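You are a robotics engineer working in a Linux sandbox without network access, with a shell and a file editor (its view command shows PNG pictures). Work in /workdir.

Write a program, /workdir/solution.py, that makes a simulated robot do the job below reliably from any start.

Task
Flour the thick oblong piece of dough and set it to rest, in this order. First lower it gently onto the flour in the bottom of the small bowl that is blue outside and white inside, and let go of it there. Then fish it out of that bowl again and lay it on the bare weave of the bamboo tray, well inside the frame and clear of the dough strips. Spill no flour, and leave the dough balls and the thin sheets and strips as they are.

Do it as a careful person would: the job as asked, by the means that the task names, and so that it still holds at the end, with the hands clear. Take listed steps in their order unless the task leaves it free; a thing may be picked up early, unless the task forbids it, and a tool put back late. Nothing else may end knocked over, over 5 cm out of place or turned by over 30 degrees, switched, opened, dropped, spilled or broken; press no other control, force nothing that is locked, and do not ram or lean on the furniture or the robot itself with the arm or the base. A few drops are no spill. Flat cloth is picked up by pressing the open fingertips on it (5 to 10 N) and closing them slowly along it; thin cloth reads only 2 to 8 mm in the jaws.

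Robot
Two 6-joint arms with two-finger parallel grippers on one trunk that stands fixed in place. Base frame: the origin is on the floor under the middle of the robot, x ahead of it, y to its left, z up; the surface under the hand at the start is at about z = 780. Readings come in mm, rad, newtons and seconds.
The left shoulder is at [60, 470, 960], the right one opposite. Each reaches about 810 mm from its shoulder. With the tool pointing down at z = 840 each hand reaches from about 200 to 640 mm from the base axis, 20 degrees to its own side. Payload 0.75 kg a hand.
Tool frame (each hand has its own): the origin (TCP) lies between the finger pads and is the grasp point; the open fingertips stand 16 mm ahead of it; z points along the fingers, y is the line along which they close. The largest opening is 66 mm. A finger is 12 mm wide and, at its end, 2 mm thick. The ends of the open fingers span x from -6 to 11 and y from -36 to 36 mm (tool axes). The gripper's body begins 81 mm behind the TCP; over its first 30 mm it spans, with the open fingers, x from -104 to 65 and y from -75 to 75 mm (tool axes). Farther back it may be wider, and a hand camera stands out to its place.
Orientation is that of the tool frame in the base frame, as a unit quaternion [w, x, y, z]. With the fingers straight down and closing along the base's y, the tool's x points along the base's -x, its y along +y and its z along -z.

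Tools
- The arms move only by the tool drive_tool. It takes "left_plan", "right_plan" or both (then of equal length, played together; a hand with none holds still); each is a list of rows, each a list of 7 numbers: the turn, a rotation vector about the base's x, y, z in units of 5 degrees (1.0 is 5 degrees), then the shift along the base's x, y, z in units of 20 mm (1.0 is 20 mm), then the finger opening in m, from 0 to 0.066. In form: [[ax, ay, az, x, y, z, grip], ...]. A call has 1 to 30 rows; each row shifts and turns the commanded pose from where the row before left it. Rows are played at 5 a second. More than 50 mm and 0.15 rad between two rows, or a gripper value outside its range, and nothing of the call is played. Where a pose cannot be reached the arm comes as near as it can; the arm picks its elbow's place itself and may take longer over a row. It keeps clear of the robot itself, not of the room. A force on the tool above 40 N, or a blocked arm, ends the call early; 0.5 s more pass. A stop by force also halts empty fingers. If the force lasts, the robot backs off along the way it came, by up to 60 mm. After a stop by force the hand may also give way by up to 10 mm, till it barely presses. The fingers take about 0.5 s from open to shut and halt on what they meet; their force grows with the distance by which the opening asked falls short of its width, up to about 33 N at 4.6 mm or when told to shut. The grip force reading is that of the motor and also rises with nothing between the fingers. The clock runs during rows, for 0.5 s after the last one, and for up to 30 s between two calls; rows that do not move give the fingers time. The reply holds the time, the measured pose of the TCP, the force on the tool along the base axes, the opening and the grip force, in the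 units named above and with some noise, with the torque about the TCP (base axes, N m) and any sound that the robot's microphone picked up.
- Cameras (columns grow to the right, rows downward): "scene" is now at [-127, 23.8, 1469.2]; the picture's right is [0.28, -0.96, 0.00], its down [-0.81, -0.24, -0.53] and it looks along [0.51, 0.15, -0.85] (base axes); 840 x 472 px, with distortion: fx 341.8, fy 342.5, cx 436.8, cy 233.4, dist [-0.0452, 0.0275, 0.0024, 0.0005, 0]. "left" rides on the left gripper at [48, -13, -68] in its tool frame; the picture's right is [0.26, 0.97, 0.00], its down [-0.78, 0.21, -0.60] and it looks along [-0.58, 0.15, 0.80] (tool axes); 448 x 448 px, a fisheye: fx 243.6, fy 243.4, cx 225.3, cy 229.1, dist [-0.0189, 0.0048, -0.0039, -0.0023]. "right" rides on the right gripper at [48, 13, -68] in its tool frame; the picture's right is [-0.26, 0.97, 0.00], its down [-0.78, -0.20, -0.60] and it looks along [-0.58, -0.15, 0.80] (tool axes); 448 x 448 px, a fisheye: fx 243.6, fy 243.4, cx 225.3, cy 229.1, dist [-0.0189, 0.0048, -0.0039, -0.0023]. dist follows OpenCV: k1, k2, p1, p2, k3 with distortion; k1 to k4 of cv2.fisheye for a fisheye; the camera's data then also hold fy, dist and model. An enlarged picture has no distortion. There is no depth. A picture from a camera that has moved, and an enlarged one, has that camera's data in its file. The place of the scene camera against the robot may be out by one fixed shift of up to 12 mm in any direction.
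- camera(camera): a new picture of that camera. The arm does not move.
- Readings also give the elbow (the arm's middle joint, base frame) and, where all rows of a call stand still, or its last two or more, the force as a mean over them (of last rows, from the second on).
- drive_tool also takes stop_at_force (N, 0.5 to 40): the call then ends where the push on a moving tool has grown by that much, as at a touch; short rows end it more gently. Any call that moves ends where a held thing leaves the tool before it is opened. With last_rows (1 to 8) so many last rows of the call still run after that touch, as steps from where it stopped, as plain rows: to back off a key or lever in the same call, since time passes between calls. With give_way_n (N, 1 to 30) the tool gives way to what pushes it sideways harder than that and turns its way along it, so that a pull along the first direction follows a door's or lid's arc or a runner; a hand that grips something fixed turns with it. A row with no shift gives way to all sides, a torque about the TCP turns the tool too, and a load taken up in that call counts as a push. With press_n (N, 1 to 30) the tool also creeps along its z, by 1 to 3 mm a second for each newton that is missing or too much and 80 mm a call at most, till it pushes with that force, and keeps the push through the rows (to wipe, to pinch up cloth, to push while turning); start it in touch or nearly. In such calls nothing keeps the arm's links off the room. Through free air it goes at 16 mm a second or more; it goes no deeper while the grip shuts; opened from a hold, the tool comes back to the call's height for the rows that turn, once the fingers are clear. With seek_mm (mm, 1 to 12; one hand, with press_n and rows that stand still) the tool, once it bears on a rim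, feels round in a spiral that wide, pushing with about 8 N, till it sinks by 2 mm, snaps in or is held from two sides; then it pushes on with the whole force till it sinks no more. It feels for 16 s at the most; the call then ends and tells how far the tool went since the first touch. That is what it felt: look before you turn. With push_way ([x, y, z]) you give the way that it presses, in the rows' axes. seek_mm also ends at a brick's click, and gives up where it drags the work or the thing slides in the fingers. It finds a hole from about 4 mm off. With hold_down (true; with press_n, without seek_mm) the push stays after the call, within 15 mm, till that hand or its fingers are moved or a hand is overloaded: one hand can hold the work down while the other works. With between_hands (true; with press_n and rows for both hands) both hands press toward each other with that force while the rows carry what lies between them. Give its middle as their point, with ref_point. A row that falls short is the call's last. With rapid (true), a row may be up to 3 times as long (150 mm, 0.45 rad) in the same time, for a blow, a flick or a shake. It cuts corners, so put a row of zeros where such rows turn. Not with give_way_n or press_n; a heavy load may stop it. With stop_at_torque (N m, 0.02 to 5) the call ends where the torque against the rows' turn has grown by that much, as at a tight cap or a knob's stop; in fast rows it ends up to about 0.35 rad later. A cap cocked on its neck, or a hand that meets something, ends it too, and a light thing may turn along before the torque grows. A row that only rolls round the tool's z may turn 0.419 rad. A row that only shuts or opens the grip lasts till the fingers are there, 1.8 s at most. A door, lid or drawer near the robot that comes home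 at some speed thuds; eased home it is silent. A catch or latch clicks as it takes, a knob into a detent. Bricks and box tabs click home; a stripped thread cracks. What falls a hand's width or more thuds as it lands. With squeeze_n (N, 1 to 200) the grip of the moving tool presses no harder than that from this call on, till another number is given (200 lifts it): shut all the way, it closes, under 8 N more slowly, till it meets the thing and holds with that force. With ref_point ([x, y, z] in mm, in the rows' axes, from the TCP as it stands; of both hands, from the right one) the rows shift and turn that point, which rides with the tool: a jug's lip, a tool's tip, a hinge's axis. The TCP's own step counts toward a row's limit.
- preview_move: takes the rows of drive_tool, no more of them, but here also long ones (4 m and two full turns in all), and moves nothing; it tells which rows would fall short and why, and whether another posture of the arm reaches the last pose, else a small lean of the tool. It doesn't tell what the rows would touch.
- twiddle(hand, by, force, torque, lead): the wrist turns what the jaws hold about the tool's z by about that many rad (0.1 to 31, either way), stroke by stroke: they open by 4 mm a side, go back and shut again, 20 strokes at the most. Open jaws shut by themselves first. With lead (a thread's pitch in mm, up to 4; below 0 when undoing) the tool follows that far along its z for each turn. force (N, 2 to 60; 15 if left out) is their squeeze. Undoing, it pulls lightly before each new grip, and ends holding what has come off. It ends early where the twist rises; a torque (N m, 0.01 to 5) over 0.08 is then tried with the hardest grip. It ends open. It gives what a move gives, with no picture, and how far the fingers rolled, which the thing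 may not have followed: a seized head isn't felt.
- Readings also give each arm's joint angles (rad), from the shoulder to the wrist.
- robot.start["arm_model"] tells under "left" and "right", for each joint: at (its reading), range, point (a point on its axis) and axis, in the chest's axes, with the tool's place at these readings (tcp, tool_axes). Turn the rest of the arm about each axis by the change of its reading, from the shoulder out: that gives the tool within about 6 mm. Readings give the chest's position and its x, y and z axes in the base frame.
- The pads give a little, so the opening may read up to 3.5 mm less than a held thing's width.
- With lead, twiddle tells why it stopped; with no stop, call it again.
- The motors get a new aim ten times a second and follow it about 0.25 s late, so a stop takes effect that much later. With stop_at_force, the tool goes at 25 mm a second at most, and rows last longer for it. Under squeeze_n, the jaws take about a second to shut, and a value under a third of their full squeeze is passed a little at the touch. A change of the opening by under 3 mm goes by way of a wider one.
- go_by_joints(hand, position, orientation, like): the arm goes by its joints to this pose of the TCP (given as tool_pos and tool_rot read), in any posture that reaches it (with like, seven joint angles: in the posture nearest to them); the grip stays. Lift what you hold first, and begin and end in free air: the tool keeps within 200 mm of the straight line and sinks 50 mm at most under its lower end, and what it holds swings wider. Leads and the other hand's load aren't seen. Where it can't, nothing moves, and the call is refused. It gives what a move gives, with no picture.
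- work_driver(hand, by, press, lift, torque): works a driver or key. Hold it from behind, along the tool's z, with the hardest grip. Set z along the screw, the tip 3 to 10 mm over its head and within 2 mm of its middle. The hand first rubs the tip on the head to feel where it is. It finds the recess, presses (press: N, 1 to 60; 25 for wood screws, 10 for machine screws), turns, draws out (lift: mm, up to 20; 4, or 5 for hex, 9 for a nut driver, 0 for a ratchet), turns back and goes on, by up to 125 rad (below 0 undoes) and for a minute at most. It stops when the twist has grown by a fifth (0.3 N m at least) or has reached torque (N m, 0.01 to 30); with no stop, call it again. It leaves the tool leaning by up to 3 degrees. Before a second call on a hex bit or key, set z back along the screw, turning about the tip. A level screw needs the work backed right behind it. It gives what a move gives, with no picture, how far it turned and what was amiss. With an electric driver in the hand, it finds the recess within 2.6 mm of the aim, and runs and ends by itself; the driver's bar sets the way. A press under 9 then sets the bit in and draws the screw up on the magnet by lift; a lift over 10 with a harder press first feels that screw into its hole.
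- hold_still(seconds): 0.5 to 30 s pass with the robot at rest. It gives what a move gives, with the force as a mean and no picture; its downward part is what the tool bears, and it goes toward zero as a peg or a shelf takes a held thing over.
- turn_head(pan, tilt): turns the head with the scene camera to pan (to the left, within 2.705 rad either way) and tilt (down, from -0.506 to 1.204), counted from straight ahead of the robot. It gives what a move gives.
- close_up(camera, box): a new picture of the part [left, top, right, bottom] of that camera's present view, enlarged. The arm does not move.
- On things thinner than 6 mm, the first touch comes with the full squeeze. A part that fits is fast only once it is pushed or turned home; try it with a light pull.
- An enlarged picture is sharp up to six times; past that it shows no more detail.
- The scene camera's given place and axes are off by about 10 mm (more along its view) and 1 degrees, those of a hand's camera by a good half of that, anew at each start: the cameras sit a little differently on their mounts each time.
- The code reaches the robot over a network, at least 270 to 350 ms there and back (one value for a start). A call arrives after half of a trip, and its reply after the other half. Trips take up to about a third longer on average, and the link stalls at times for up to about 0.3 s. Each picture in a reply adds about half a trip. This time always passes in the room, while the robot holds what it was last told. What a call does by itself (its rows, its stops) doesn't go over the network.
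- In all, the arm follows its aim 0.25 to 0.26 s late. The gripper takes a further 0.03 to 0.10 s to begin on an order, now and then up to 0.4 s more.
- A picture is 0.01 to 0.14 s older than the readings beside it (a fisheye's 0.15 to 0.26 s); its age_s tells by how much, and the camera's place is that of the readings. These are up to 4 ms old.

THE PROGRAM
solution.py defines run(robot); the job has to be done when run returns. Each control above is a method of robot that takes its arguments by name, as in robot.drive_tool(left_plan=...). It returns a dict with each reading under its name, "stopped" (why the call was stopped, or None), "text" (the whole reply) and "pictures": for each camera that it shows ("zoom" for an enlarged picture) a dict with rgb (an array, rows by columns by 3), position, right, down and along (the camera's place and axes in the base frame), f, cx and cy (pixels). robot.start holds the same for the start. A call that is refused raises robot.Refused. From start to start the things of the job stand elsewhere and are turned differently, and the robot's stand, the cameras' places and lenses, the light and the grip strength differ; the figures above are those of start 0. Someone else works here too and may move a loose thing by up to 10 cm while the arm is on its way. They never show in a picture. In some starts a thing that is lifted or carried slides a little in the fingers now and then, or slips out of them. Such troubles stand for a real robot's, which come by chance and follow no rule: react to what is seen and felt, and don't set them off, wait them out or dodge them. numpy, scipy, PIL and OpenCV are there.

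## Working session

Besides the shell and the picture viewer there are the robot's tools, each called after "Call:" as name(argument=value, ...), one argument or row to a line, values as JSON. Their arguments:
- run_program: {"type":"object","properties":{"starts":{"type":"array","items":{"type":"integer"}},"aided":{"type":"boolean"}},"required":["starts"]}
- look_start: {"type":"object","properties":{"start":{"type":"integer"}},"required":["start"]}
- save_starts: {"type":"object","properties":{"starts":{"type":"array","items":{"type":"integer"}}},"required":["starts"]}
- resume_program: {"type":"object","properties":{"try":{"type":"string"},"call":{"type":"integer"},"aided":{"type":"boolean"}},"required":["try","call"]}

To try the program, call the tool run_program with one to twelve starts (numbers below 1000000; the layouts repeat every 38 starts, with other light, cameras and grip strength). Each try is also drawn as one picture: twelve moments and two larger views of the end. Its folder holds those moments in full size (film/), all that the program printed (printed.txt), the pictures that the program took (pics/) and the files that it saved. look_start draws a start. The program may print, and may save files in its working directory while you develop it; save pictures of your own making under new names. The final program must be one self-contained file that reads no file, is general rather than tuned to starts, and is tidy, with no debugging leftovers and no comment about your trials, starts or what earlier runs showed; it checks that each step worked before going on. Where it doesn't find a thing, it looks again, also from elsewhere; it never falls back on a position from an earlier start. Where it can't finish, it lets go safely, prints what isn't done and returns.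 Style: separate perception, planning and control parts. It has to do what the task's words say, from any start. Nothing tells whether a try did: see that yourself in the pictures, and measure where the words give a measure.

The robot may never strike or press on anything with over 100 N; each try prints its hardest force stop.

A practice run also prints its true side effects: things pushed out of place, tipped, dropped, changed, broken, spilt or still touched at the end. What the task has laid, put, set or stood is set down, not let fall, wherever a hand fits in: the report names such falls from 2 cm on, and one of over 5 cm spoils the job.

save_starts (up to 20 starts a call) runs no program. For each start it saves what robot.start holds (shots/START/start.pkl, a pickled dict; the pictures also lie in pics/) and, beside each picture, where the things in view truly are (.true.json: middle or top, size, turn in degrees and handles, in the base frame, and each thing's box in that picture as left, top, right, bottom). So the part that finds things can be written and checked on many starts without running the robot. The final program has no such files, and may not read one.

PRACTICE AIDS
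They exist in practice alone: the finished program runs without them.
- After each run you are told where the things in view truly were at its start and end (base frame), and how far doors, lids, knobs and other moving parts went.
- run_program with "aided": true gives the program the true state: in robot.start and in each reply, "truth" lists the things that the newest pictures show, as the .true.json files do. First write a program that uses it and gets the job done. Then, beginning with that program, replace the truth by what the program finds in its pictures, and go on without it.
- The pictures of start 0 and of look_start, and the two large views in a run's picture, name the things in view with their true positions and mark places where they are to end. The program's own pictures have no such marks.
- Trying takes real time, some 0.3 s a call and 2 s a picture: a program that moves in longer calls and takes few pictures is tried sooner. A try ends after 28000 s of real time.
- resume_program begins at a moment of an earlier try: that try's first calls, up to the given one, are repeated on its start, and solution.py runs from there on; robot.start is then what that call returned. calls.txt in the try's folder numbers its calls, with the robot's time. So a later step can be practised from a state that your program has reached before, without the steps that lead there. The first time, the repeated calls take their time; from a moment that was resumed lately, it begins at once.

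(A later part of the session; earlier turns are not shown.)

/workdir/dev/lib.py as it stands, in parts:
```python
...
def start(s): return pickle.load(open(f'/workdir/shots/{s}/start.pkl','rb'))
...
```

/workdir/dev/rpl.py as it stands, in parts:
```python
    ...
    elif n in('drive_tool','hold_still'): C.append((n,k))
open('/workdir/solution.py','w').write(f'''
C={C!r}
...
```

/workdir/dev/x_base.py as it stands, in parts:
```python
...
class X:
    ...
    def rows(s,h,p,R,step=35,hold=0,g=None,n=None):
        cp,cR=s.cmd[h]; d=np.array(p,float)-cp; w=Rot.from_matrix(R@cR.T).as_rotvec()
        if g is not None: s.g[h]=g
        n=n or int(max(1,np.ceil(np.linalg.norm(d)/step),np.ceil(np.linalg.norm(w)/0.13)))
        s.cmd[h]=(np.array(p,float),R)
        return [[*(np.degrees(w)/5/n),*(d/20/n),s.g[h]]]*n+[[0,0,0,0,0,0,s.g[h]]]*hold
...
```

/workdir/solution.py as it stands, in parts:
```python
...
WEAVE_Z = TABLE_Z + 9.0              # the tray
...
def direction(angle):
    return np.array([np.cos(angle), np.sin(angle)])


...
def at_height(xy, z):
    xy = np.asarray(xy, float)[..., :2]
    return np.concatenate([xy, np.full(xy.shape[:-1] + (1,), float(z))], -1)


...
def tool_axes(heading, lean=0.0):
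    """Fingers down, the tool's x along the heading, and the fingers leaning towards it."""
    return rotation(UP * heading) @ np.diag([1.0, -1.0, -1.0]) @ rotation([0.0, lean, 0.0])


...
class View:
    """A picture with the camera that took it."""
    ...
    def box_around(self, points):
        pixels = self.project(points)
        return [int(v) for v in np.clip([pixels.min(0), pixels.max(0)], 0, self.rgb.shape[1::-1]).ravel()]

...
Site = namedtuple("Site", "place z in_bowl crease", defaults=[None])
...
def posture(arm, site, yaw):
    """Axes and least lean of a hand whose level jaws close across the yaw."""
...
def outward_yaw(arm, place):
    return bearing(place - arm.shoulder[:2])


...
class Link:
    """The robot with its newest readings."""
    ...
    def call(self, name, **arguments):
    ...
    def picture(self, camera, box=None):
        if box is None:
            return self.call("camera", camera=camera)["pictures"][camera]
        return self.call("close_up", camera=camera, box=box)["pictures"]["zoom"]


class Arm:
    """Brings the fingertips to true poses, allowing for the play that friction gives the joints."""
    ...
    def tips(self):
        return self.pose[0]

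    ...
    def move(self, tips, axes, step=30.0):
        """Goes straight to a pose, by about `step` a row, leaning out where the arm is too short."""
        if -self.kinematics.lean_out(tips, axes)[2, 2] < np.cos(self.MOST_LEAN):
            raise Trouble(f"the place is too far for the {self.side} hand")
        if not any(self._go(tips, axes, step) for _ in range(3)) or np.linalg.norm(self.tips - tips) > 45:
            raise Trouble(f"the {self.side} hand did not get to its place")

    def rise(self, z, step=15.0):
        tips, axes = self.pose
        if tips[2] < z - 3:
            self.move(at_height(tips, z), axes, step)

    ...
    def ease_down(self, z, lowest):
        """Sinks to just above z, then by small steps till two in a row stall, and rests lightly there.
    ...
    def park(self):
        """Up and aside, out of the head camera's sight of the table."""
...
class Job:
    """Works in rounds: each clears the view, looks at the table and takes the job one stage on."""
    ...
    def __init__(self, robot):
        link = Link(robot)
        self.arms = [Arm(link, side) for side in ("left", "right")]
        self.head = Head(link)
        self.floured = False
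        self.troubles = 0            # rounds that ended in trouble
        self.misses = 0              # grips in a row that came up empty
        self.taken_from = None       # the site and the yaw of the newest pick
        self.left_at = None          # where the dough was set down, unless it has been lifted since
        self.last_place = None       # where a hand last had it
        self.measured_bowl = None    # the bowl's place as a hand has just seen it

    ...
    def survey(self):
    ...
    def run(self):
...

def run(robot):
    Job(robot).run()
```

View /tmp/ab.png

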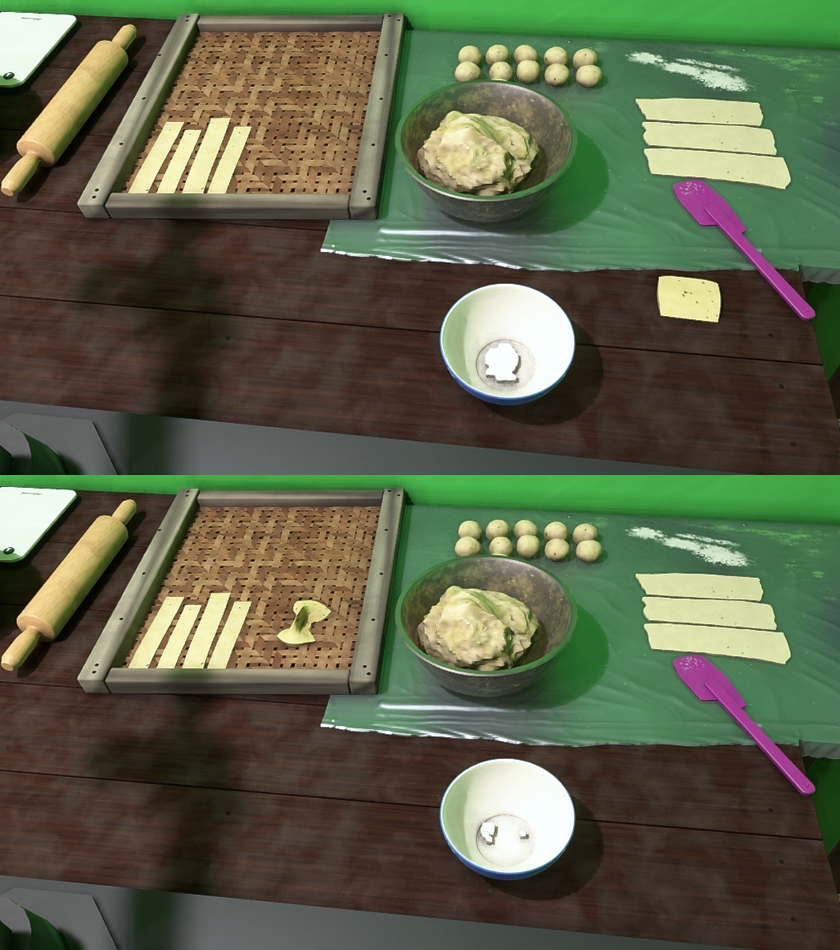

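```bash
cd /workdir; tail -3 runs/193_start1198/calls.txt; python - <<'E'
s=open('/tmp/final_188.py').read()
s=s.replace("def run(robot):\n    Job(robot).run()","""def run(robot):
    link=Link(robot)
    link.call('hold_still',seconds=0.5)
    v=View(link.picture('scene'))
    for c,r in (((301,7),45),((645,345),60)):
        link.picture('scene',v.box_around(at_height(np.array(c)+r*direction(np.arange(12)*np.pi/6).T,790.0)))
""")
open('solution.py','w').write(s)
E
```

```text
118 216.4 s drive_tool
119 219.6 s drive_tool
120 219.8 s close_up
```

Call:
resume_program(
  try="193_start1198",
  call=119,
)

```text
start 1198: the program ran to its end; ended at 223 s after 4 calls; force stops 0; side effects: none; picture: runs/194_start1198/film.png
truly, at the start (base frame, mm): flattened dough piece middle [427.0, -215.0, 784.0]; cereal bowl middle [301.0, 7.0, 814.0], turned -88.0 degrees; bamboo tray middle [745.0, 433.0, 796.0], turned 95.0 degrees; purple spatula middle [522.0, -296.0, 784.0], turned -151.0 degrees; floury dough bowl middle [608.0, 58.0, 827.0], turned -90.0 degrees; dough lump middle [616.0, 74.0, 827.0]; pasta machine crank middle [503.0, -495.0, 871.0], turned to -0.0 degrees (shut 0.0, open 360.0); rested dough strip middle [610.0, 448.0, 791.0], its own corners [[690.0, 439.0, 790.0], [688.0, 466.0, 791.0], [530.0, 456.0, 791.0], [532.0, 430.0, 791.0]], 100% lying open
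truly, at the end (base frame, mm): flattened dough piece middle [645.0, 345.0, 796.0]; cereal bowl middle [301.0, 7.0, 814.0], turned -88.0 degrees; bamboo tray middle [745.0, 433.0, 796.0], turned 95.0 degrees; pasta machine crank middle [503.0, -495.0, 871.0], turned to -0.0 degrees (shut 0.0, open 360.0); left wide noodle roller middle [563.0, -599.0, 887.0], turned to 0.0 degrees (shut 0.0, open 360.0); right wide noodle roller middle [562.0, -616.0, 887.0], turned to 0.0 degrees (shut 0.0, open 360.0); plain roller middle [566.0, -548.0, 880.0], turned to -0.0 degrees (shut 0.0, open 360.0); left fine noodle roller middle [561.0, -635.0, 887.0], turned to 0.0 degrees (shut 0.0, open 360.0); right fine noodle roller middle [560.0, -652.0, 887.0], turned to 0.0 degrees (shut 0.0, open 360.0); thickness dial middle [668.0, -536.0, 880.0], turned to 45.0 degrees (shut 0.0, open 270.0); rested dough strip middle [599.0, 524.0, 791.0], its own corners [[675.0, 516.0, 790.0], [672.0, 542.0, 790.0], [524.0, 530.0, 790.0], [527.0, 505.0, 790.0]], 100% lying open; rested dough strip middle [607.0, 562.0, 791.0], its own corners [[691.0, 551.0, 791.0], [689.0, 580.0, 791.0], [523.0, 573.0, 790.0], [525.0, 544.0, 791.0]], 100% lying open; rested dough strip middle [618.0, 487.0, 791.0], its own corners [[707.0, 480.0, 790.0], [704.0, 511.0, 791.0], [528.0, 493.0, 791.0], [531.0, 462.0, 791.0]], 100% lying open; rested dough strip middle [610.0, 448.0, 791.0], its own corners [[690.0, 439.0, 790.0], [688.0, 466.0, 791.0], [530.0, 456.0, 791.0], [532.0, 430.0, 791.0]], 100% lying open
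truly, parts that move: pasta machine crank turns from 0 (shut) to 360 (open) degrees: -0 at the start, -0 to -0 on the way, -0 at the end; right wide noodle roller turns from 0 (shut) to 360 (open) degrees: 0 at the start, 0 to 0 on the way, 0 at the end; plain roller turns from 0 (shut) to 360 (open) degrees: -0 at the start, -0 to -0 on the way, -0 at the end; left wide noodle roller turns from 0 (shut) to 360 (open) degrees: 0 at the start, 0 to 0 on the way, 0 at the end; right fine noodle roller turns from 0 (shut) to 360 (open) degrees: 0 at the start, 0 to 0 on the way, 0 at the end; thickness dial turns from 0 (shut) to 270 (open) degrees: 45 at the start, 45 to 45 on the way, 45 at the end; left fine noodle roller turns from 0 (shut) to 360 (open) degrees: 0 at the start, 0 to 0 on the way, 0 at the end
```

```bash
cd /workdir; cp /tmp/final_188.py solution.py; python - <<'E'
import cv2,glob,numpy as np
z=sorted(glob.glob('runs/194_start1198/pics/*_zoom.png'))
ims=[cv2.imread(f) for f in z]; print([i.shape for i in ims])
ims.append(cv2.imread('runs/193_start1198/pics/101_zoom.png'))
cv2.imwrite('/tmp/ab.png',np.hstack([cv2.resize(i,(int(i.shape[1]*420/i.shape[0]),420)) for i in ims]))
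E
```

```text
[(475, 840, 3), (475, 840, 3)]
```

View /tmp/ab.png

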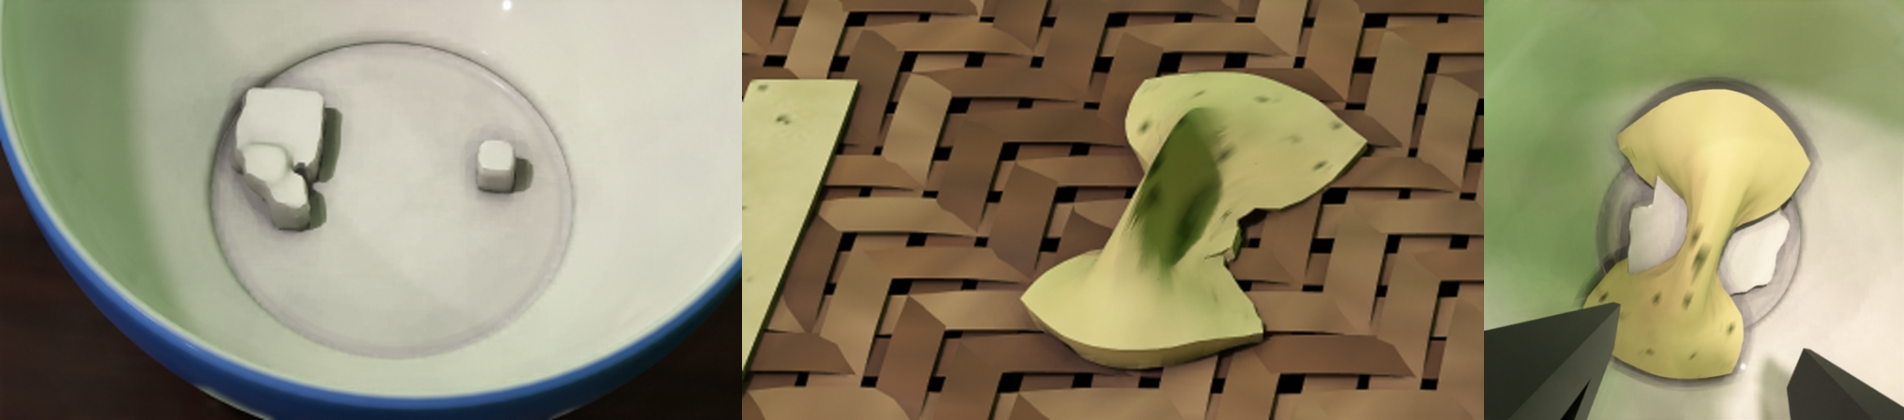

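```bash
cd /workdir; ls -d runs/*_start1178; tail -2 runs/177_start1178/calls.txt; cat > dev/cu.py <<'E'
s=open('/tmp/final_188.py').read()
s=s.replace("def run(robot):\n    Job(robot).run()","""def run(robot):
    job=Job(robot); link=job.head.link
    link.call('hold_still',seconds=0.5)
    sc=job.survey()
    v=View(link.picture('scene'))
    link.picture('scene',v.box_around(at_height(sc.bowl+45*direction(np.arange(12)*np.pi/6).T,790.0)))
""").replace("self.arms = [Arm(link, side) for side in (\"left\", \"right\")]","self.arms=[]")
open('/workdir/solution.py','w').write(s)
E
python dev/cu.py
```

```text
runs/177_start1178
runs/179_start1178
runs/180_start1178
runs/181_start1178
runs/182_start1178
runs/183_start1178
runs/184_start1178
runs/185_start1178
runs/188_start1178
151 260.8 s drive_tool
152 261.1 s close_up
```

Call:
resume_program(
  try="193_start1198",
  call=2,
)

```text
start 1198: the program ran to its end; ended at 11 s after 6 calls; force stops 0; side effects: none; picture: runs/195_start1198/film.png
truly, at the start (base frame, mm): flattened dough piece middle [427.0, -215.0, 784.0]; cereal bowl middle [301.0, 7.0, 814.0], turned -88.0 degrees; bamboo tray middle [745.0, 433.0, 796.0], turned 95.0 degrees; purple spatula middle [522.0, -296.0, 784.0], turned -151.0 degrees; floury dough bowl middle [608.0, 58.0, 827.0], turned -90.0 degrees; dough lump middle [616.0, 74.0, 827.0]; pasta machine crank middle [503.0, -495.0, 871.0], turned to -0.0 degrees (shut 0.0, open 360.0); rested dough strip middle [610.0, 448.0, 791.0], its own corners [[690.0, 439.0, 790.0], [688.0, 466.0, 791.0], [530.0, 456.0, 791.0], [532.0, 430.0, 791.0]], 100% lying open
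truly, at the end (base frame, mm): flattened dough piece middle [427.0, -215.0, 784.0]; cereal bowl middle [301.0, 7.0, 814.0], turned -88.0 degrees; bamboo tray middle [745.0, 433.0, 796.0], turned 95.0 degrees; pasta machine crank middle [503.0, -495.0, 871.0], turned to -0.0 degrees (shut 0.0, open 360.0); left wide noodle roller middle [563.0, -599.0, 887.0], turned to 0.0 degrees (shut 0.0, open 360.0); right wide noodle roller middle [562.0, -616.0, 887.0], turned to 0.0 degrees (shut 0.0, open 360.0); plain roller middle [566.0, -548.0, 880.0], turned to -0.0 degrees (shut 0.0, open 360.0); left fine noodle roller middle [561.0, -635.0, 887.0], turned to 0.0 degrees (shut 0.0, open 360.0); right fine noodle roller middle [560.0, -652.0, 887.0], turned to 0.0 degrees (shut 0.0, open 360.0); rested dough strip middle [599.0, 524.0, 791.0], its own corners [[675.0, 516.0, 790.0], [672.0, 542.0, 790.0], [524.0, 530.0, 790.0], [527.0, 505.0, 790.0]], 100% lying open; rested dough strip middle [607.0, 562.0, 791.0], its own corners [[691.0, 551.0, 791.0], [689.0, 580.0, 791.0], [523.0, 573.0, 790.0], [525.0, 544.0, 791.0]], 100% lying open; thickness dial middle [668.0, -536.0, 880.0], turned to 45.0 degrees (shut 0.0, open 270.0); rested dough strip middle [618.0, 487.0, 791.0], its own corners [[707.0, 480.0, 790.0], [704.0, 511.0, 791.0], [528.0, 493.0, 791.0], [531.0, 462.0, 791.0]], 100% lying open; rested dough strip middle [610.0, 448.0, 791.0], its own corners [[690.0, 439.0, 790.0], [688.0, 466.0, 791.0], [530.0, 456.0, 791.0], [532.0, 430.0, 791.0]], 100% lying open
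truly, parts that move: pasta machine crank turns from 0 (shut) to 360 (open) degrees: -0 at the start, -0 to -0 on the way, -0 at the end; right wide noodle roller turns from 0 (shut) to 360 (open) degrees: 0 at the start, 0 to 0 on the way, 0 at the end; plain roller turns from 0 (shut) to 360 (open) degrees: -0 at the start, -0 to -0 on the way, -0 at the end; left wide noodle roller turns from 0 (shut) to 360 (open) degrees: 0 at the start, 0 to 0 on the way, 0 at the end; right fine noodle roller turns from 0 (shut) to 360 (open) degrees: 0 at the start, 0 to 0 on the way, 0 at the end; thickness dial turns from 0 (shut) to 270 (open) degrees: 45 at the start, 45 to 45 on the way, 45 at the end; left fine noodle roller turns from 0 (shut) to 360 (open) degrees: 0 at the start, 0 to 0 on the way, 0 at the end
```

Call:
resume_program(
  try="177_start1178",
  call=151,
)

```text
start 1178: the program ran to its end; ended at 266 s after 6 calls; force stops 0; side effects: something was spilt; picture: runs/196_start1178/film.png
truly, at the start (base frame, mm): flattened dough piece middle [427.0, -165.0, 784.0]; cereal bowl middle [283.0, 183.0, 814.0], turned -112.0 degrees; bamboo tray middle [730.0, 472.0, 796.0], turned -90.0 degrees; floury dough bowl middle [608.0, 108.0, 827.0], turned -90.0 degrees; dough lump middle [616.0, 124.0, 827.0]; purple spatula middle [522.0, -246.0, 784.0], turned -151.0 degrees
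truly, at the end (base frame, mm): flattened dough piece middle [662.0, 491.0, 799.0]; cereal bowl middle [283.0, 183.0, 814.0], turned -112.0 degrees; bamboo tray middle [730.0, 472.0, 796.0], turned -90.0 degrees; pasta machine crank middle [503.0, -445.0, 871.0], turned to -0.0 degrees (shut 0.0, open 360.0); left fine noodle roller middle [561.0, -585.0, 887.0], turned to 0.0 degrees (shut 0.0, open 360.0); right wide noodle roller middle [562.0, -567.0, 887.0], turned to 0.0 degrees (shut 0.0, open 360.0); right fine noodle roller middle [560.0, -602.0, 887.0], turned to 0.0 degrees (shut 0.0, open 360.0); left wide noodle roller middle [563.0, -550.0, 887.0], turned to 0.0 degrees (shut 0.0, open 360.0); plain roller middle [566.0, -498.0, 880.0], turned to -0.0 degrees (shut 0.0, open 360.0); thickness dial middle [668.0, -486.0, 880.0], turned to 45.0 degrees (shut 0.0, open 270.0)
truly, parts that move: pasta machine crank turns from 0 (shut) to 360 (open) degrees: -0 at the start, -0 to -0 on the way, -0 at the end; right wide noodle roller turns from 0 (shut) to 360 (open) degrees: 0 at the start, 0 to 0 on the way, 0 at the end; right fine noodle roller turns from 0 (shut) to 360 (open) degrees: 0 at the start, 0 to 0 on the way, 0 at the end; plain roller turns from 0 (shut) to 360 (open) degrees: -0 at the start, -0 to -0 on the way, -0 at the end; thickness dial turns from 0 (shut) to 270 (open) degrees: 45 at the start, 45 to 45 on the way, 45 at the end; left fine noodle roller turns from 0 (shut) to 360 (open) degrees: 0 at the start, 0 to 0 on the way, 0 at the end; left wide noodle roller turns from 0 (shut) to 360 (open) degrees: 0 at the start, 0 to 0 on the way, 0 at the end
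```

```bash
cd /workdir; cp /tmp/final_188.py solution.py; python - <<'E'
import cv2,glob,numpy as np
fs=[sorted(glob.glob('runs/195_start1198/pics/*_zoom.png'))[-1],sorted(glob.glob('runs/194_start1198/pics/*_zoom.png'))[0],sorted(glob.glob('runs/196_start1178/pics/*_zoom.png'))[-1]]
ims=[cv2.imread(f) for f in fs]
cv2.imwrite('/tmp/ab.png',np.hstack([i[:,150:700] for i in ims]))
E
```

```text
(no output)
```

View /tmp/ab.png

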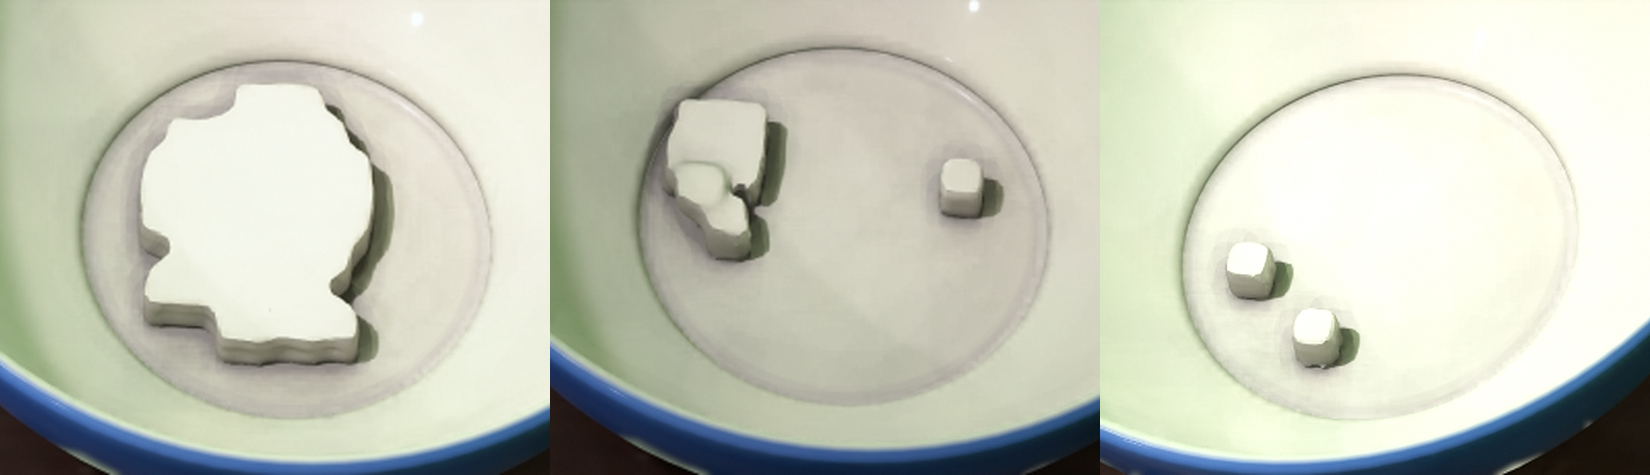

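```bash
cd /workdir; cat dev/hx.py dev/rv.py dev/lib.py dev/build.sh; cat src/a_head.py | sed -n 1,75p; cat src/f_plan.py
```

```text
"""hx.py side 'pinch code' : pinch variant, then lift and swing, with truth"""
import sys
open('/workdir/solution.py','w').write('''
import numpy as np
def run(robot):
    side=%r; now={}; out=[]
    def show(t,r): now.update(r); out.append(f"{t}:{r[side+'_finger_gap']}/{r[side+'_finger_force']}"+('STOP' if r['stopped'] else '')); return r[side+'_finger_force']
    def j(gs,sq=None,d=(0,0,0)):
        k={} if sq is None else dict(squeeze_n=sq); now['g']=gs[-1]
        return show(f'j{gs[-1]:.1f}' if not any(d) else 'mv',robot.drive_tool(**{side+'_plan':[[0,0,0]+[x/20/len(gs) for x in d]+[g/1000] for g in gs]},**k))
    def ramp(g): return j(list(np.linspace(38,g,int((38-g)/3.6)+1)[1:]),200)
    def h(s=.5): return show('h',robot.hold_still(seconds=s))
    def pic():
        r=robot.camera(camera=side)
        out.append(f"z{now[side+'_tool_pos'][2]-16:.0f}"+str([np.round(np.array(t['centre'])-now[side+'_tool_pos']).astype(int).tolist() for t in r.get('truth',[]) if t['name'].startswith('flatt')][0]))
    %s
    pic(); g=now['g']
    j([g]*7,d=(0,0,48)); j([g]*3,d=(0,0,30)); pic()
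    s=1 if side=='left' else -1
    for _ in range(3):
        j([g]*6,d=(0,150*s,0)); j([g]*6,d=(0,-150*s,0))
    pic(); print(' '.join(out))
'''%(sys.argv[1],sys.argv[2]))
import cv2,glob,sys,numpy as np
rows=[]
for n in sys.argv[1:]:
    P=[p for p in sorted(glob.glob(f'/workdir/runs/{n}_*/pics/*.png')) if '000_' not in p.split('/')[-1] and 'scene' not in p]
    ims=[cv2.resize(cv2.imread(p)[130:330,120:340] if 'zoom' not in p else cv2.imread(p),(220,200)) for p in P]
    ims+=[np.zeros_like(ims[0])]*(-len(ims)%6)
    rows+=[np.hstack(ims[i:i+6]) for i in range(0,len(ims),6)]
cv2.imwrite('/tmp/m.png',np.vstack(rows))
import glob,pickle,json,sys,time
for f in sorted(glob.glob('/workdir/src/*.py')): exec(open(f).read())
from mont import mont
np.set_printoptions(precision=2,suppress=True,linewidth=200)
def start(s): return pickle.load(open(f'/workdir/shots/{s}/start.pkl','rb'))
def truth(s):
    T={}
    for c in ['scene','left','right']:
        for t in json.load(open(f'/workdir/shots/{s%38}/pics/000_{c}.true.json'))['things']: T.setdefault(t['name'],t)
    return T
def log(run): return pickle.load(open(f'/workdir/runs/{run}/log.pkl','rb'))
def pics(L,cam): return [(i,r['pictures'][cam]) for i,(n,k,r) in enumerate(L) if cam in r.get('pictures',{})]
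def pose(r,h):
    q=r[h+'_tool_rot']; return np.array(r[h+'_tool_pos'],float),Rotation.from_quat(list(q[1:])+[q[0]]).as_matrix()
def last(L,i):
    while 'left_tool_pos' not in L[i][2]: i-=1
    return L[i][2]
def bgr(a,g=1): return np.ascontiguousarray((255*(np.clip(a[...,::-1],0,255)/255.)**g).astype(np.uint8))
class _Lk: pass
def hview(L,i):
    """hand view of call i as the program had it"""
    side,p=list(L[i][2]['pictures'].items())[0]
    lk=_Lk(); lk.readings=L[0][2]; a=Arm(lk,side)
    d=p.get('dbg')
    if d is None:
        d=dict([q['dbg'] for j,q in pics(L,side) if j<i and 'dbg' in q][-1]); d['gap']=last(L,i)[side+'_finger_gap']; d['loaded']=d['gap']<15
    a.camera.error=d['mount']; a.error=HandError(a.shoulder,d['err'])
    return a.view(Shot(p,d['gap'],d['loaded']))
def true(L,i,name='flatt'):
    for j in range(i%len(L),-1,-1):
        for t in L[j][2].get('truth') or []:
            if t['name'].startswith(name): return t
def gray(f,lo,hi): return cv2.applyColorMap(np.clip((f-lo)/(hi-lo)*255,0,255).astype(np.uint8),cv2.COLORMAP_TURBO)
def filepic(path):
    d=json.load(open(path[:-4]+'.json')); d['rgb']=cv2.imread(path)[...,::-1].copy(); return d
#!/bin/bash
cd /workdir
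if [ "$1" = final ]; then cat src/*.py > solution.py; else cat src/*.py dev/wrap.py > solution.py; fi
python -c "import ast;ast.parse(open('/workdir/solution.py').read())" && wc -l solution.py
"""Flour the thick piece of dough in the small bowl and lay it on the bamboo tray.

Lengths are in mm and angles in rad, in the robot's base frame, unless noted.
"""
from collections import namedtuple
from contextlib import suppress
from itertools import cycle

import cv2
import numpy as np
from scipy import ndimage
from scipy.optimize import least_squares, minimize
from scipy.spatial.transform import Rotation

UP = np.array([0.0, 0.0, 1.0])
TIPS = np.array([0.0, 0.0, 16.0])    # between the fingertips, in the tool's axes
FULL_GAP = 66.0                      # widest opening of the jaws

TABLE_Z = 780.0
TABLE_FRONT = np.array([330.0, 0.0])  # the part of the table between the arms
RIM_Z = TABLE_Z + 68.0               # the small bowl
RIM_RADIUS = 74.0
BOWL_Z = TABLE_Z + 23.0              # with the fingertips this high, a held dough meets the flour
WEAVE_Z = TABLE_Z + 9.0              # the tray
DOUGH_THICKNESS = 9.0
DOUGH_RADIUS = 49.0                  # from its middle to its corners


class Trouble(Exception):
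    """A step did not work; the job looks again and goes on from what it sees."""


class Lost(Trouble):
    """The jaws are empty where they should hold the dough."""


# ======================================================================
# Geometry
# ======================================================================

def rotation(vector):
    return cv2.Rodrigues(np.asarray(vector, float))[0]


def rotation_vector(matrix):
    return cv2.Rodrigues(matrix)[0].ravel()


def wrap(angle, period=2 * np.pi):
    return (angle + period / 2) % period - period / 2


def direction(angle):
    return np.array([np.cos(angle), np.sin(angle)])


def bearing(vector):
    return float(np.arctan2(vector[1], vector[0]))


def at_height(xy, z):
    xy = np.asarray(xy, float)[..., :2]
    return np.concatenate([xy, np.full(xy.shape[:-1] + (1,), float(z))], -1)


def grid(centre, half, step):
    xs, ys = (np.arange(-h, h + 1, step) for h in np.broadcast_to(half, 2))
    return np.stack(np.meshgrid(xs, ys), -1).reshape(-1, 2) + centre


def tool_axes(heading, lean=0.0):
    """Fingers down, the tool's x along the heading, and the fingers leaning towards it."""
    return rotation(UP * heading) @ np.diag([1.0, -1.0, -1.0]) @ rotation([0.0, lean, 0.0])




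# ======================================================================
# Planning
# ======================================================================

Grasp = namedtuple("Grasp", "place yaw width")
Site = namedtuple("Site", "place z in_bowl crease", defaults=[None])
Crease = namedtuple("Crease", "offset yaw")      # the line where the jaws let go, from the middle of the bowl

OPEN_LEAN = np.radians(30.0)     # the most that the fingers lean on open ground
BOWL_LEAN = np.radians(20.0)     # and in the bowl, where more would bring the hand onto the rim
LEAN_SLACK = np.radians(6.0)     # allowed on top where a close look moves the goal
CREASE_WIDTH = 24.0              # the most that the fold spreads at the fingertips' level once it is let go


def site_at(scene, place):
    if np.linalg.norm(place - scene.bowl) < 50:
        return Site(scene.bowl, BOWL_Z, True)
    on_tray = depth_inside(cv2.convexHull(np.float32(scene.weave)), [place])[0] > 0
    return Site(place, WEAVE_Z if on_tray else TABLE_Z, False)


def posture(arm, site, yaw):
    """Axes and least lean of a hand whose level jaws close across the yaw."""
    tips = at_height(site.place, site.z)
    middle = outward_yaw(arm, site.place) + np.pi
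    heading = middle + wrap(yaw - middle, np.pi)
    for lean in np.radians(np.arange(0.0, 45.0, 0.5)):
        axes = tool_axes(heading, -lean)
        if arm.spare_reach(tips, axes) >= 0:
            break
    return axes, lean


def outward_yaw(arm, place):
    return bearing(place - arm.shoulder[:2])


def lean_at(arm, site, yaw=None):
    return posture(arm, site, outward_yaw(arm, site.place) if yaw is None else yaw)[1]


def can_work_at(arm, site, yaw=None):
    return lean_at(arm, site, yaw) <= (BOWL_LEAN if site.in_bowl else OPEN_LEAN)


def yaw_for(arms, site):
    """The way to lay the dough so that each of the arms that can work there does so with little lean."""
    arms = [arm for arm in arms if can_work_at(arm, site)] or arms[:1]

    def cost(yaw):
        turns = [wrap(yaw - outward_yaw(arm, site.place), np.pi) for arm in arms]
        return max(lean_at(arm, site, yaw) for arm in arms) + 0.02 * np.sum(np.square(turns))

    return min(np.radians(np.arange(0.0, 180.0, 5.0)), key=cost)


def span_across(outline, place, yaw, band):
    """The dough's two edges along the closing line, within a band about that line."""
    along, across = ((outline - place) @ np.array([direction(yaw), direction(yaw + np.pi / 2)]).T).T
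    across = across[np.abs(along) < band]
    return (across.min(), across.max()) if len(across) else (-FULL_GAP, FULL_GAP)


def centred_grasp(outline, place, yaw, band):
    low, high = span_across(outline, place, yaw, band)
    return Grasp(place + direction(yaw + np.pi / 2) * (low + high) / 2, yaw, high - low)


def plan_grasp(dough, crease=None):
    """Across the dough where it is narrowest near its middle; in a bowl, always across its length."""
    outline, bowl = dough
    middle = middle_of(outline)
    yaws = np.radians(np.arange(0.0, 180.0, 2.0))
    if bowl is not None:
        moments = cv2.moments(cv2.convexHull((outline - middle).astype(np.float32)))
        yaws = [bearing((moments["mu20"] - moments["mu02"], 2 * moments["mu11"])) / 2]
    grasps = [centred_grasp(outline, middle + shift * direction(yaw), yaw, 8.0)
              for yaw in yaws for shift in np.arange(-12.0, 12.1, 2.0)]
    best = min(grasps, key=lambda grasp: grasp.width + 0.03 * np.sum((grasp.place - middle) ** 2))
    return best if crease is None else onto_crease(best, bowl, crease)


def onto_crease(grasp, bowl, crease):
    """The grasp moved to where the jaws let go, which is more exact, unless the dough has shifted since."""
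    across = direction(crease.yaw + np.pi / 2)
    shift = (bowl + crease.offset - grasp.place) @ across
    if abs(shift) > 8 or abs(wrap(grasp.yaw - crease.yaw, np.pi)) > 0.25:
        return grasp
    return Grasp(grasp.place + shift * across, crease.yaw, min(grasp.width, CREASE_WIDTH))


def overreach(arm, places):
    return np.maximum(0.0, np.linalg.norm(places - arm.shoulder[:2], axis=-1) - arm.kinematics.reach + 10)


def tray_site(arms, weave):
    """A place on the bare weave, far from the frame and the strips and in easy reach."""
    places = grid(middle_of(weave), 220.0, 8.0)
    room = depth_inside(weave, places)
    strain = np.min([overreach(arm, places) for arm in arms], axis=0)
    score = np.minimum(room, 90 + 0.4 * (room - 90)) - 0.004 * strain ** 2
    return Site(places[np.argmax(score)], WEAVE_Z, False)


def relay_site(arms, scene, dough):
    """Bare table where one hand can leave the dough for the other."""
    places = grid(TABLE_FRONT + (50.0, 0.0), (70.0, 200.0), 8.0)
    room = lookup(scene.free_room(dough), scene.top.pixel(places)[None])[0]
    room = np.minimum(room, np.linalg.norm(places - scene.bowl, axis=1) - RIM_RADIUS - 15)
    score = np.minimum(room, 75 + 0.1 * (room - 75)) - sum(0.002 * overreach(arm, places) ** 2 for arm in arms)
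    return Site(places[np.argmax(score)], TABLE_Z, False)


def detour(scene, start, goal):
    """A point to pass on the way, so that the load stays over the table and the tray."""
    top = scene.top
    free = bare_table(top) | (np.linalg.norm(top.xy - start, axis=-1) < DOUGH_RADIUS + 10)
    free |= ndimage.distance_transform_edt(~top.mask(scene.weave)) * top.step < 50
    sight = at_height(scene.bowl, RIM_Z) - scene.view.position
    behind_bowl = scene.bowl + sight[:2] * (TABLE_Z - RIM_Z) / sight[2]
    free |= np.linalg.norm(top.xy - behind_bowl, axis=-1) < RIM_RADIUS + 22
    room = ndimage.distance_transform_edt(free) * top.step
    points = grid((start + goal) / 2, np.abs(goal - start) / 2, 15.0)
    cost = 0.0
    for end in (start, goal):
        leg = np.linspace(end, points, 20)
        crowding = np.maximum(0.0, 1 - lookup(room, top.pixel(leg)) / 90).mean(0)
        cost = cost + np.linalg.norm(points - end, axis=1) * (1 + 4 * crowding)
    return points[np.argmin(cost)]
```

```bash
cd /workdir; sed -n 76,141p src/a_head.py; grep -n "class HandCamera" -A32 src/b_cam.py; cat src/e_scene.py; cat dev/wrap.py; ls dev
```

```text
def split_axes(axes):
    """Heading and tilt (a level rotation vector) of a tool that points roughly down."""
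    axis = np.cross(-UP, axes[:, 2])
    size = np.linalg.norm(axis)
    tilt = axis * np.arctan2(size, -axes[2, 2]) / max(size, 1e-9)
    return bearing(rotation(-tilt) @ axes[:, 0]), tilt


class Kinematics:
    """One arm's six moving joints, from robot.start["arm_model"]."""

    LEVER = 200.0        # weighs angles against lengths
    RESERVE = 20.0       # the arm stays this much short of full stretch

    def __init__(self, start, side):
        model = start["arm_model"][side]
        chest = np.array(start["chest position"], float)
        axes = np.array(model["axis"], float)
        self.used = np.flatnonzero(np.linalg.norm(axes, axis=1) > 0.5)
        self.axes = axes[self.used] / np.linalg.norm(axes[self.used], axis=1, keepdims=True)
        self.points = np.array(model["point"], float)[self.used] + chest
        self.home = np.array(model["at"], float)[self.used]
        self.limits = np.array(model["range"], float)[self.used]
        self.home_tcp = np.array(model["tcp"], float) + chest
        self.home_axes = Rotation.from_matrix(np.array(model["tool_axes"]).T).as_matrix()
        self.shoulder, elbow, wrist = self.points[[1, 2, 4]]
        self.reach = np.linalg.norm(elbow - self.shoulder) + np.linalg.norm(wrist - elbow) - self.RESERVE
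        self.hand_length = np.linalg.norm(self.home_tcp - wrist) + TIPS[2]

    def spare_reach(self, tips, axes):
        return self.reach - np.linalg.norm(tips - self.hand_length * axes[:, 2] - self.shoulder)

    def lean_out(self, tips, axes):
        """The axes, leant away from the shoulder just so far that the fingertips get to their place."""
        pivot = np.cross(tips - self.shoulder, UP)
        step = rotation(0.002 * pivot / np.linalg.norm(pivot))
        for _ in range(400):
            if self.spare_reach(tips, axes) >= 0:
                break
            axes = step @ axes
        return axes

    def forward(self, joints):
        """TCP, tool axes and Jacobian."""
        turn, shift, axes, points = np.eye(3), np.zeros(3), [], []
        for axis, point, angle in zip(self.axes, self.points, joints - self.home):
            axes.append(turn @ axis)
            points.append(turn @ point + shift)
            step = rotation(axis * angle)
            shift = shift + turn @ (point - step @ point)
            turn = turn @ step
        tcp = turn @ self.home_tcp + shift
        axes = np.array(axes)
        jacobian = np.vstack([np.cross(axes, tcp - np.array(points)).T, axes.T * self.LEVER])
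        return tcp, turn @ self.home_axes, jacobian

    def inverse(self, tcp, axes, seed):
        joints = np.array(seed, float)
        for _ in range(40):
            now_tcp, now_axes, jacobian = self.forward(joints)
            miss = np.r_[tcp - now_tcp, self.LEVER * rotation_vector(axes @ now_axes.T)]
            if np.linalg.norm(miss) < 0.05:
                break
            step = np.linalg.solve(jacobian.T @ jacobian + 20 * np.eye(6), jacobian.T @ miss)
            joints = np.clip(joints + step / max(1.0, np.abs(step).max() / 0.3), *self.limits.T)
        return joints
95:class HandCamera:
96-    """A hand's camera. It learns its true mount from the outline of the fingers."""
97-
98-    # The outline of a finger near its tip, in the tool's axes; y counts outwards from the pad.
99-    OUTLINE = np.array([[11.4, 17.8, -18.0], [5.4, 0.1, 16.0], [-5.4, 0.1, 16.3], [-26.6, 6.0, -42.0]])
100-    # Rough bodies that hide the room from the camera.
101-    FINGER_TIP = [(x, y, z) for xs, ys, z in (((-6, 6), (0, 3), 17), ((-24, 14), (4, 25), -32))
102-                  for x in xs for y in ys]
103-    FINGER_BASE = [(x, y, z) for x in (-31, 15) for y in (4, 30) for z in (-32, -75)]
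104-    LOAD = at_height(direction(np.arange(12) * np.pi / 6).T * (19, 28) + (27, 0), TIPS[2])
105-    FIELD = 1.0          # half angle of the useful part of the fisheye
106-
107-    def __init__(self, picture, tcp, axes):
108-        self.lens = View(picture)
109-        self.given_place = axes.T @ (self.lens.position - tcp)
110-        self.given_axes = axes.T @ self.lens.axes
111-        self.error = np.zeros(6)         # shift, then turn in degrees, in the tool's axes
112-
113-    def _mount(self, error):
114-        return self.given_place + error[:3], rotation(np.radians(error[3:])) @ self.given_axes
115-
116-    def _pixels(self, points, error):
117-        place, axes = self._mount(error)
118-        return self.lens.pixels((points - place) @ axes)
119-
120-    @staticmethod
121-    def _both_fingers(points, gap):
122-        points = np.asarray(points, float) + [0.0, gap / 2, 0.0]
123-        return np.array([points, points * [1, -1, 1]])
124-
125-    def _contrast(self, images, error, shifts, width):
126-        """Mean contrast across the fingers' outline, for each further shift of the mount."""
127-        jumps = []


class Scene:
    """What one picture of the head camera shows of the table."""

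    CENTRE = np.array([600.0, 130.0])
    HALF = np.array([480.0, 650.0])

    def __init__(self, view):
        self.view = view
        self.top = TopView(view, self.CENTRE, self.HALF, TABLE_Z + DOUGH_THICKNESS, 2.0)
        self.bowl = find_bowl(view, TABLE_FRONT, (300.0, 500.0))
        self.weave = find_weave(self.top)
        self.complete = self.bowl is not None and self.weave is not None

    def dough(self, shoulders, expected):
        """The dough, looked for wherever a hand could get to, or None."""
        in_bowl = find_dough_in_bowl(self.view, self.bowl)
        if in_bowl is not None and expected is not None and np.linalg.norm(expected - self.bowl) < 150:
            return in_bowl
        in_the_open = find_dough(self.top, 0.45, shoulders[:, :2], 750.0)
        return in_bowl if in_the_open is None else in_the_open

    def free_room(self, dough):
        """A map of the distance to things other than the table, the tray and the dough itself."""
        free = bare_table(self.top) | (np.linalg.norm(self.top.xy - dough, axis=-1) < DOUGH_RADIUS + 10)
        return ndimage.distance_transform_edt(free) * self.top.step

# ---------------- dev wrapper ----------------
from copy import copy
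import pickle, traceback, time as _time
np.set_printoptions(precision=1,suppress=True,linewidth=200)
_log=[]; _seen={}
_call=Link.call
def _c(self,name,**k):
    r=_call(self,name,**k); _log.append((name,k,r))
    if r.get('stopped'): print('   STOP',r['stopped'][:90])
    if 'ound' in r.get('text','') or 'thud' in r.get('text',''): print('   SOUND',[l for l in r['text'].split('\n') if 'ound' in l or 'thud' in l])
    if r.get('pictures'): print(f'[{len(_log)-1}] pic',list(r['pictures']))
    for t in r.get('truth') or []:
        if t['name'] in('flattened dough piece','cereal bowl','bamboo tray') and (t['name'] not in _seen or np.linalg.norm(np.array(t['centre'])-_seen[t['name']])>1.5):
            _seen[t['name']]=np.array(t['centre']); print('      TRUE',t['name'],t['centre'],t.get('top_z',''))
    return r
Link.call=_c
_move=Arm.move
def _m(self,tips,axes,step=30.):
    q0=self._joints(); l0=self.lead.copy(); goal=list(self._path(tips,axes,step))[-1]
    try: _move(self,tips,axes,step)
    finally:
        q1=self._joints(); _log[-1][2]['dbg']=dict(side=self.side,q0=q0,l0=l0,q1=q1,l1=self.lead.copy(),qg=self.kinematics.inverse(*goal,q1))
        p,R=self.pose; h,t=split_axes(R)
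        print(f'[{len(_log)-1}] t{self.link.readings["t"]:.0f}',self.side[0],p,'err',p-tips,'rot',np.degrees(rotation_vector(R@axes.T)),f'hd {np.degrees(h):.0f} lean {np.degrees(np.linalg.norm(t)):.0f}','F',self._reading('force').round(),'gap',self._reading('finger_gap'),self._reading('finger_force'))
Arm.move=_m
def _wrapf(name,fmt):
    f=globals()[name]
    def g(*a,**k):
        r=f(*a,**k); print('   ',name,fmt(r,a)); return r
    globals()[name]=g
_wrapf('plan_grasp',lambda r,a:f'{r.place} yaw {np.degrees(r.yaw):.0f} w {r.width:.1f} mid {middle_of(a[0][0])} area {cv2.contourArea(a[0][0].astype(np.float32)):.0f}')
_wrapf('fit_hand_error',lambda r,a:f'{np.degrees(r[0].tilt)} {r[0].lift[2]:.1f} bowl {r[1]} misfit {r[2]:.2f} mount {a[0].error}')
_wrapf('see_bowl',lambda r,a:r)
def _wrapm(name):
    f=getattr(Arm,name)
    def g(self,*a,**k):
        f(self,*a,**k); print(f'[{len(_log)-1}] t{self.link.readings["t"]:.0f}',name,np.array(a,float),self.tips,'F',self._reading('force').round(),'gap',self._reading('finger_gap'),self._reading('finger_force'))
    setattr(Arm,name,g)
_wrapf('find_spot',lambda r,a:None if r is None else r-a[2]);_wrapm('pinch');_wrapm('_relax');_wrapm('sink');_wrapm('grip');_wrapm('let_go')
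for _n in('tray_site','relay_site','detour','lies_as_before','site_at'): _wrapf(_n,lambda r,a:r)
_wrapf('yaw_for',lambda r,a:round(np.degrees(r)))
_fd=find_dough; _tops=[]
def find_dough(top,*a):
    r=_fd(top,*a); t=copy(top); t.rgb=np.clip(t.rgb+.5,0,255).astype(np.uint8); d=dict(t.__dict__); d.pop('xy'); _tops.append((len(_log)-1,d,a,r and r[0])); return r
_fb=find_dough_in_bowl
def find_dough_in_bowl(view,bowl):
    r=_fb(view,bowl); t=TopView(view,bowl,74.,802.,1.); t.rgb=np.clip(t.rgb+.5,0,255).astype(np.uint8); d=dict(t.__dict__); d.pop('xy'); _tops.append((len(_log)-1,d,'bowl',r and r[0])); return r
_view=Arm.view
def _v(self,shot,*a):
    shot.picture['dbg']=dict(mount=self.camera.error,err=np.r_[np.degrees(self.error.tilt),self.error.lift[2]],gap=shot.gap,loaded=shot.loaded); return _view(self,shot,*a)
Arm.view=_v
_run=run
def run(robot):
    _log.append(('start',{},robot.start))
    try: _run(robot)
    except Exception: print(traceback.format_exc())
    finally:
        pickle.dump(_log,open('log.pkl','wb')); pickle.dump(_tops,open('tops.pkl','wb')); print('\n'*3000)
aim.py
allp.py
arm0.py
bp.py
build.sh
bw.py
cams.py
cast.py
cc.py
cc2.py
cc3.py
cc4.py
cr.py
cu.py
cx.py
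dr.py
e1.py
e2.py
e3.py
e4.py
ed.py
fc.py
fin.py
flour.py
fm.py
fr.py
fs.py
fs2.py
geo.py
gf.py
gp.py
gq.py
hf.py
hx.py
hz.py
jx.py
kin.py
lg.py
lg.sh
lib.py
list.py
lz.sh
mkf.py
mkpairs.py
mkrep.py
mkx.py
mky.py
mock.py
mont.py
mt.py
o1.py
peek.py
pre.py
probe.py
px.py
pz.py
rep.sh
rp.py
rpl.py
rv.py
rx.py
ry.py
seq.py
sh.py
sl.sh
sq.py
sq2.py
t1.py
t10.py
t11.py
t12.py
t13.py
t14.py
t15.py
t16.py
t17.py
t18.py
t19.py
t2.py
t20.py
t21.py
t22.py
t23.py
t24.py
t3.py
t4.py
t5.py
t6.py
t7.py
t8.py
t9.py
t_.py
td.py
tg.py
tops.py
ts.py
ts2.py
wrap.py
x1.py
x10.py
x11.py
x12.py
x13.py
x2.py
x3.py
x4.py
x5.py
x6.py
x7.py
x8.py
x9.py
x_base.py
xh.py
y_base.py
zf.py
zs.py
```

```bash
cd /workdir; cat dev/flour.py | head -30; cat > dev/ex.py <<'E'
"""ex.py < body : src + a custom run for resumes"""
import sys,glob,pickle,textwrap
st=pickle.load(open('/workdir/shots/0/start.pkl','rb'))
s=''.join(open(f).read() for f in sorted(glob.glob('/workdir/src/*.py')))
s+=f'''
MODEL={st["arm_model"]!r}
def run(robot):
    np.set_printoptions(precision=1,suppress=True)
    link=Link(robot)
    if 'left_tool_pos' not in link.readings: link.call('hold_still',seconds=0.5)
    def mk(side):
        link.readings=dict(link.readings,arm_model=MODEL,pictures={{side:link.picture(side)}})
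        a=Arm(link,side); a.asked_gap=a.sent_gap=a.gap; return a
    sv=[]
    def cu(c,r,z=790.):
        if not sv: sv.append(View(link.picture('scene')))
        return link.picture('scene',sv[0].box_around(at_height(np.array(c[:2])+r*direction(np.arange(12)*np.pi/6).T,z)))
'''+textwrap.indent(sys.stdin.read(),'    ')
open('/workdir/solution.py','w').write(s)
E
python dev/ex.py <<'E'
a=mk('left')
d=np.array([662.,491.]); b=np.array([283.,183.])
cu(d,70)
site=Site(d,WEAVE_Z,False); ax=posture(a,site,0.)[0]
a.asked_gap=3
a.move(at_height(d+(0,-60),880),ax); a.move(at_height(d+(0,-60),810),ax,10)
a.ease_down(WEAVE_Z,WEAVE_Z-20); z=a.tips[2]+3
a.move(at_height(d+(0,45),z),ax,6)
a.rise(900)
a.park(); cu(d,110)
ax=tool_axes(outward_yaw(a,b)+np.pi)
a.move(at_height(b+(0,110),900),ax); a.move(at_height(b+(0,110),825),ax,10); a.move(at_height(b+(0,-70),825),ax,8); a.rise(920); a.park()
cu(b+(0,-50),130)
E
```

```text
from lib import *
import re
ims=[];lab=[]
for a in sys.argv[1:]:
  for d in sorted(glob.glob(f'/workdir/runs/{a}*')):
    r=d.split('/')[-1]; L=log(r); Z=pics(L,'zoom')
    col=[]
    for i,p in (Z[0],Z[-1]):
        v=View(p); b=find_bowl(v,TABLE_FRONT,(300.,500.)); t=TopView(v,b,42,790,.6).rgb; col.append(bgr(t/np.percentile(t,99)*255,2.2))
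    ims.append(np.vstack(col)); lab.append(r.replace('_start','s'))
    out=[]
    for l in open(d+'/printed.txt'):
        m=re.search(r'(grip_by_steps|pinch|grip|let_go) \[[^]]*\] \[([^]]*)\] F \[([^]]*)\]',l)
        if m:
            p=np.array(m[2].split(),float)
            if np.linalg.norm(p[:2]-b)<40: out.append(f'{m[1][0]}{p[2]:.0f}')
    print(r[9:],*out,end='; ')
mont(ims,'/tmp/m.png',12,.8,labels=lab);print('ok')
```

Call:
resume_program(
  try="177_start1178",
  call=151,
)

```text
start 1178: the program ran to its end; ended at 307 s after 23 calls; force stops 0; side effects: cereal bowl was pushed out of place; something was spilt; picture: runs/197_start1178/film.png
truly, at the start (base frame, mm): flattened dough piece middle [427.0, -165.0, 784.0]; cereal bowl middle [283.0, 183.0, 814.0], turned -112.0 degrees; bamboo tray middle [730.0, 472.0, 796.0], turned -90.0 degrees; floury dough bowl middle [608.0, 108.0, 827.0], turned -90.0 degrees; dough lump middle [616.0, 124.0, 827.0]; purple spatula middle [522.0, -246.0, 784.0], turned -151.0 degrees
truly, at the end (base frame, mm): flattened dough piece middle [660.0, 542.0, 798.0]; cereal bowl middle [288.0, 29.0, 814.0], turned -110.0 degrees; bamboo tray middle [730.0, 473.0, 796.0], turned -90.0 degrees; pasta machine crank middle [503.0, -445.0, 871.0], turned to -0.0 degrees (shut 0.0, open 360.0); left fine noodle roller middle [561.0, -585.0, 887.0], turned to 0.0 degrees (shut 0.0, open 360.0); right wide noodle roller middle [562.0, -567.0, 887.0], turned to 0.0 degrees (shut 0.0, open 360.0); right fine noodle roller middle [560.0, -602.0, 887.0], turned to 0.0 degrees (shut 0.0, open 360.0); left wide noodle roller middle [563.0, -550.0, 887.0], turned to 0.0 degrees (shut 0.0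, open 360.0); plain roller middle [566.0, -498.0, 880.0], turned to -0.0 degrees (shut 0.0, open 360.0); thickness dial middle [668.0, -486.0, 880.0], turned to 45.0 degrees (shut 0.0, open 270.0)
truly, parts that move: pasta machine crank turns from 0 (shut) to 360 (open) degrees: -0 at the start, -0 to -0 on the way, -0 at the end; left fine noodle roller turns from 0 (shut) to 360 (open) degrees: 0 at the start, 0 to 0 on the way, 0 at the end; right wide noodle roller turns from 0 (shut) to 360 (open) degrees: 0 at the start, 0 to 0 on the way, 0 at the end; right fine noodle roller turns from 0 (shut) to 360 (open) degrees: 0 at the start, 0 to 0 on the way, 0 at the end; left wide noodle roller turns from 0 (shut) to 360 (open) degrees: 0 at the start, 0 to 0 on the way, 0 at the end; plain roller turns from 0 (shut) to 360 (open) degrees: -0 at the start, -0 to -0 on the way, -0 at the end; thickness dial turns from 0 (shut) to 270 (open) degrees: 45 at the start, 45 to 45 on the way, 45 at the end
```

```bash
cd /workdir; cp /tmp/final_188.py solution.py; cat > dev/zz.py <<'E'
import cv2,glob,numpy as np,sys
H=int(sys.argv[1]); rows=[]
for n in sys.argv[2:]:
    ims=[cv2.imread(f) for f in sorted(glob.glob(f'/workdir/runs/{n}_*/pics/*_zoom.png')) if '/000_' not in f]
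    rows.append(np.hstack([cv2.resize(i,(int(i.shape[1]*H/i.shape[0]),H),interpolation=cv2.INTER_AREA) for i in [i[:,130:710] if i.shape[1]>800 else i for i in ims]]))
W=max(r.shape[1] for r in rows)
cv2.imwrite('/tmp/m.png',np.vstack([np.pad(r,((0,0),(0,W-r.shape[1]),(0,0))) for r in rows]))
E
python dev/zz.py 420 197
```

```text
(no output)
```

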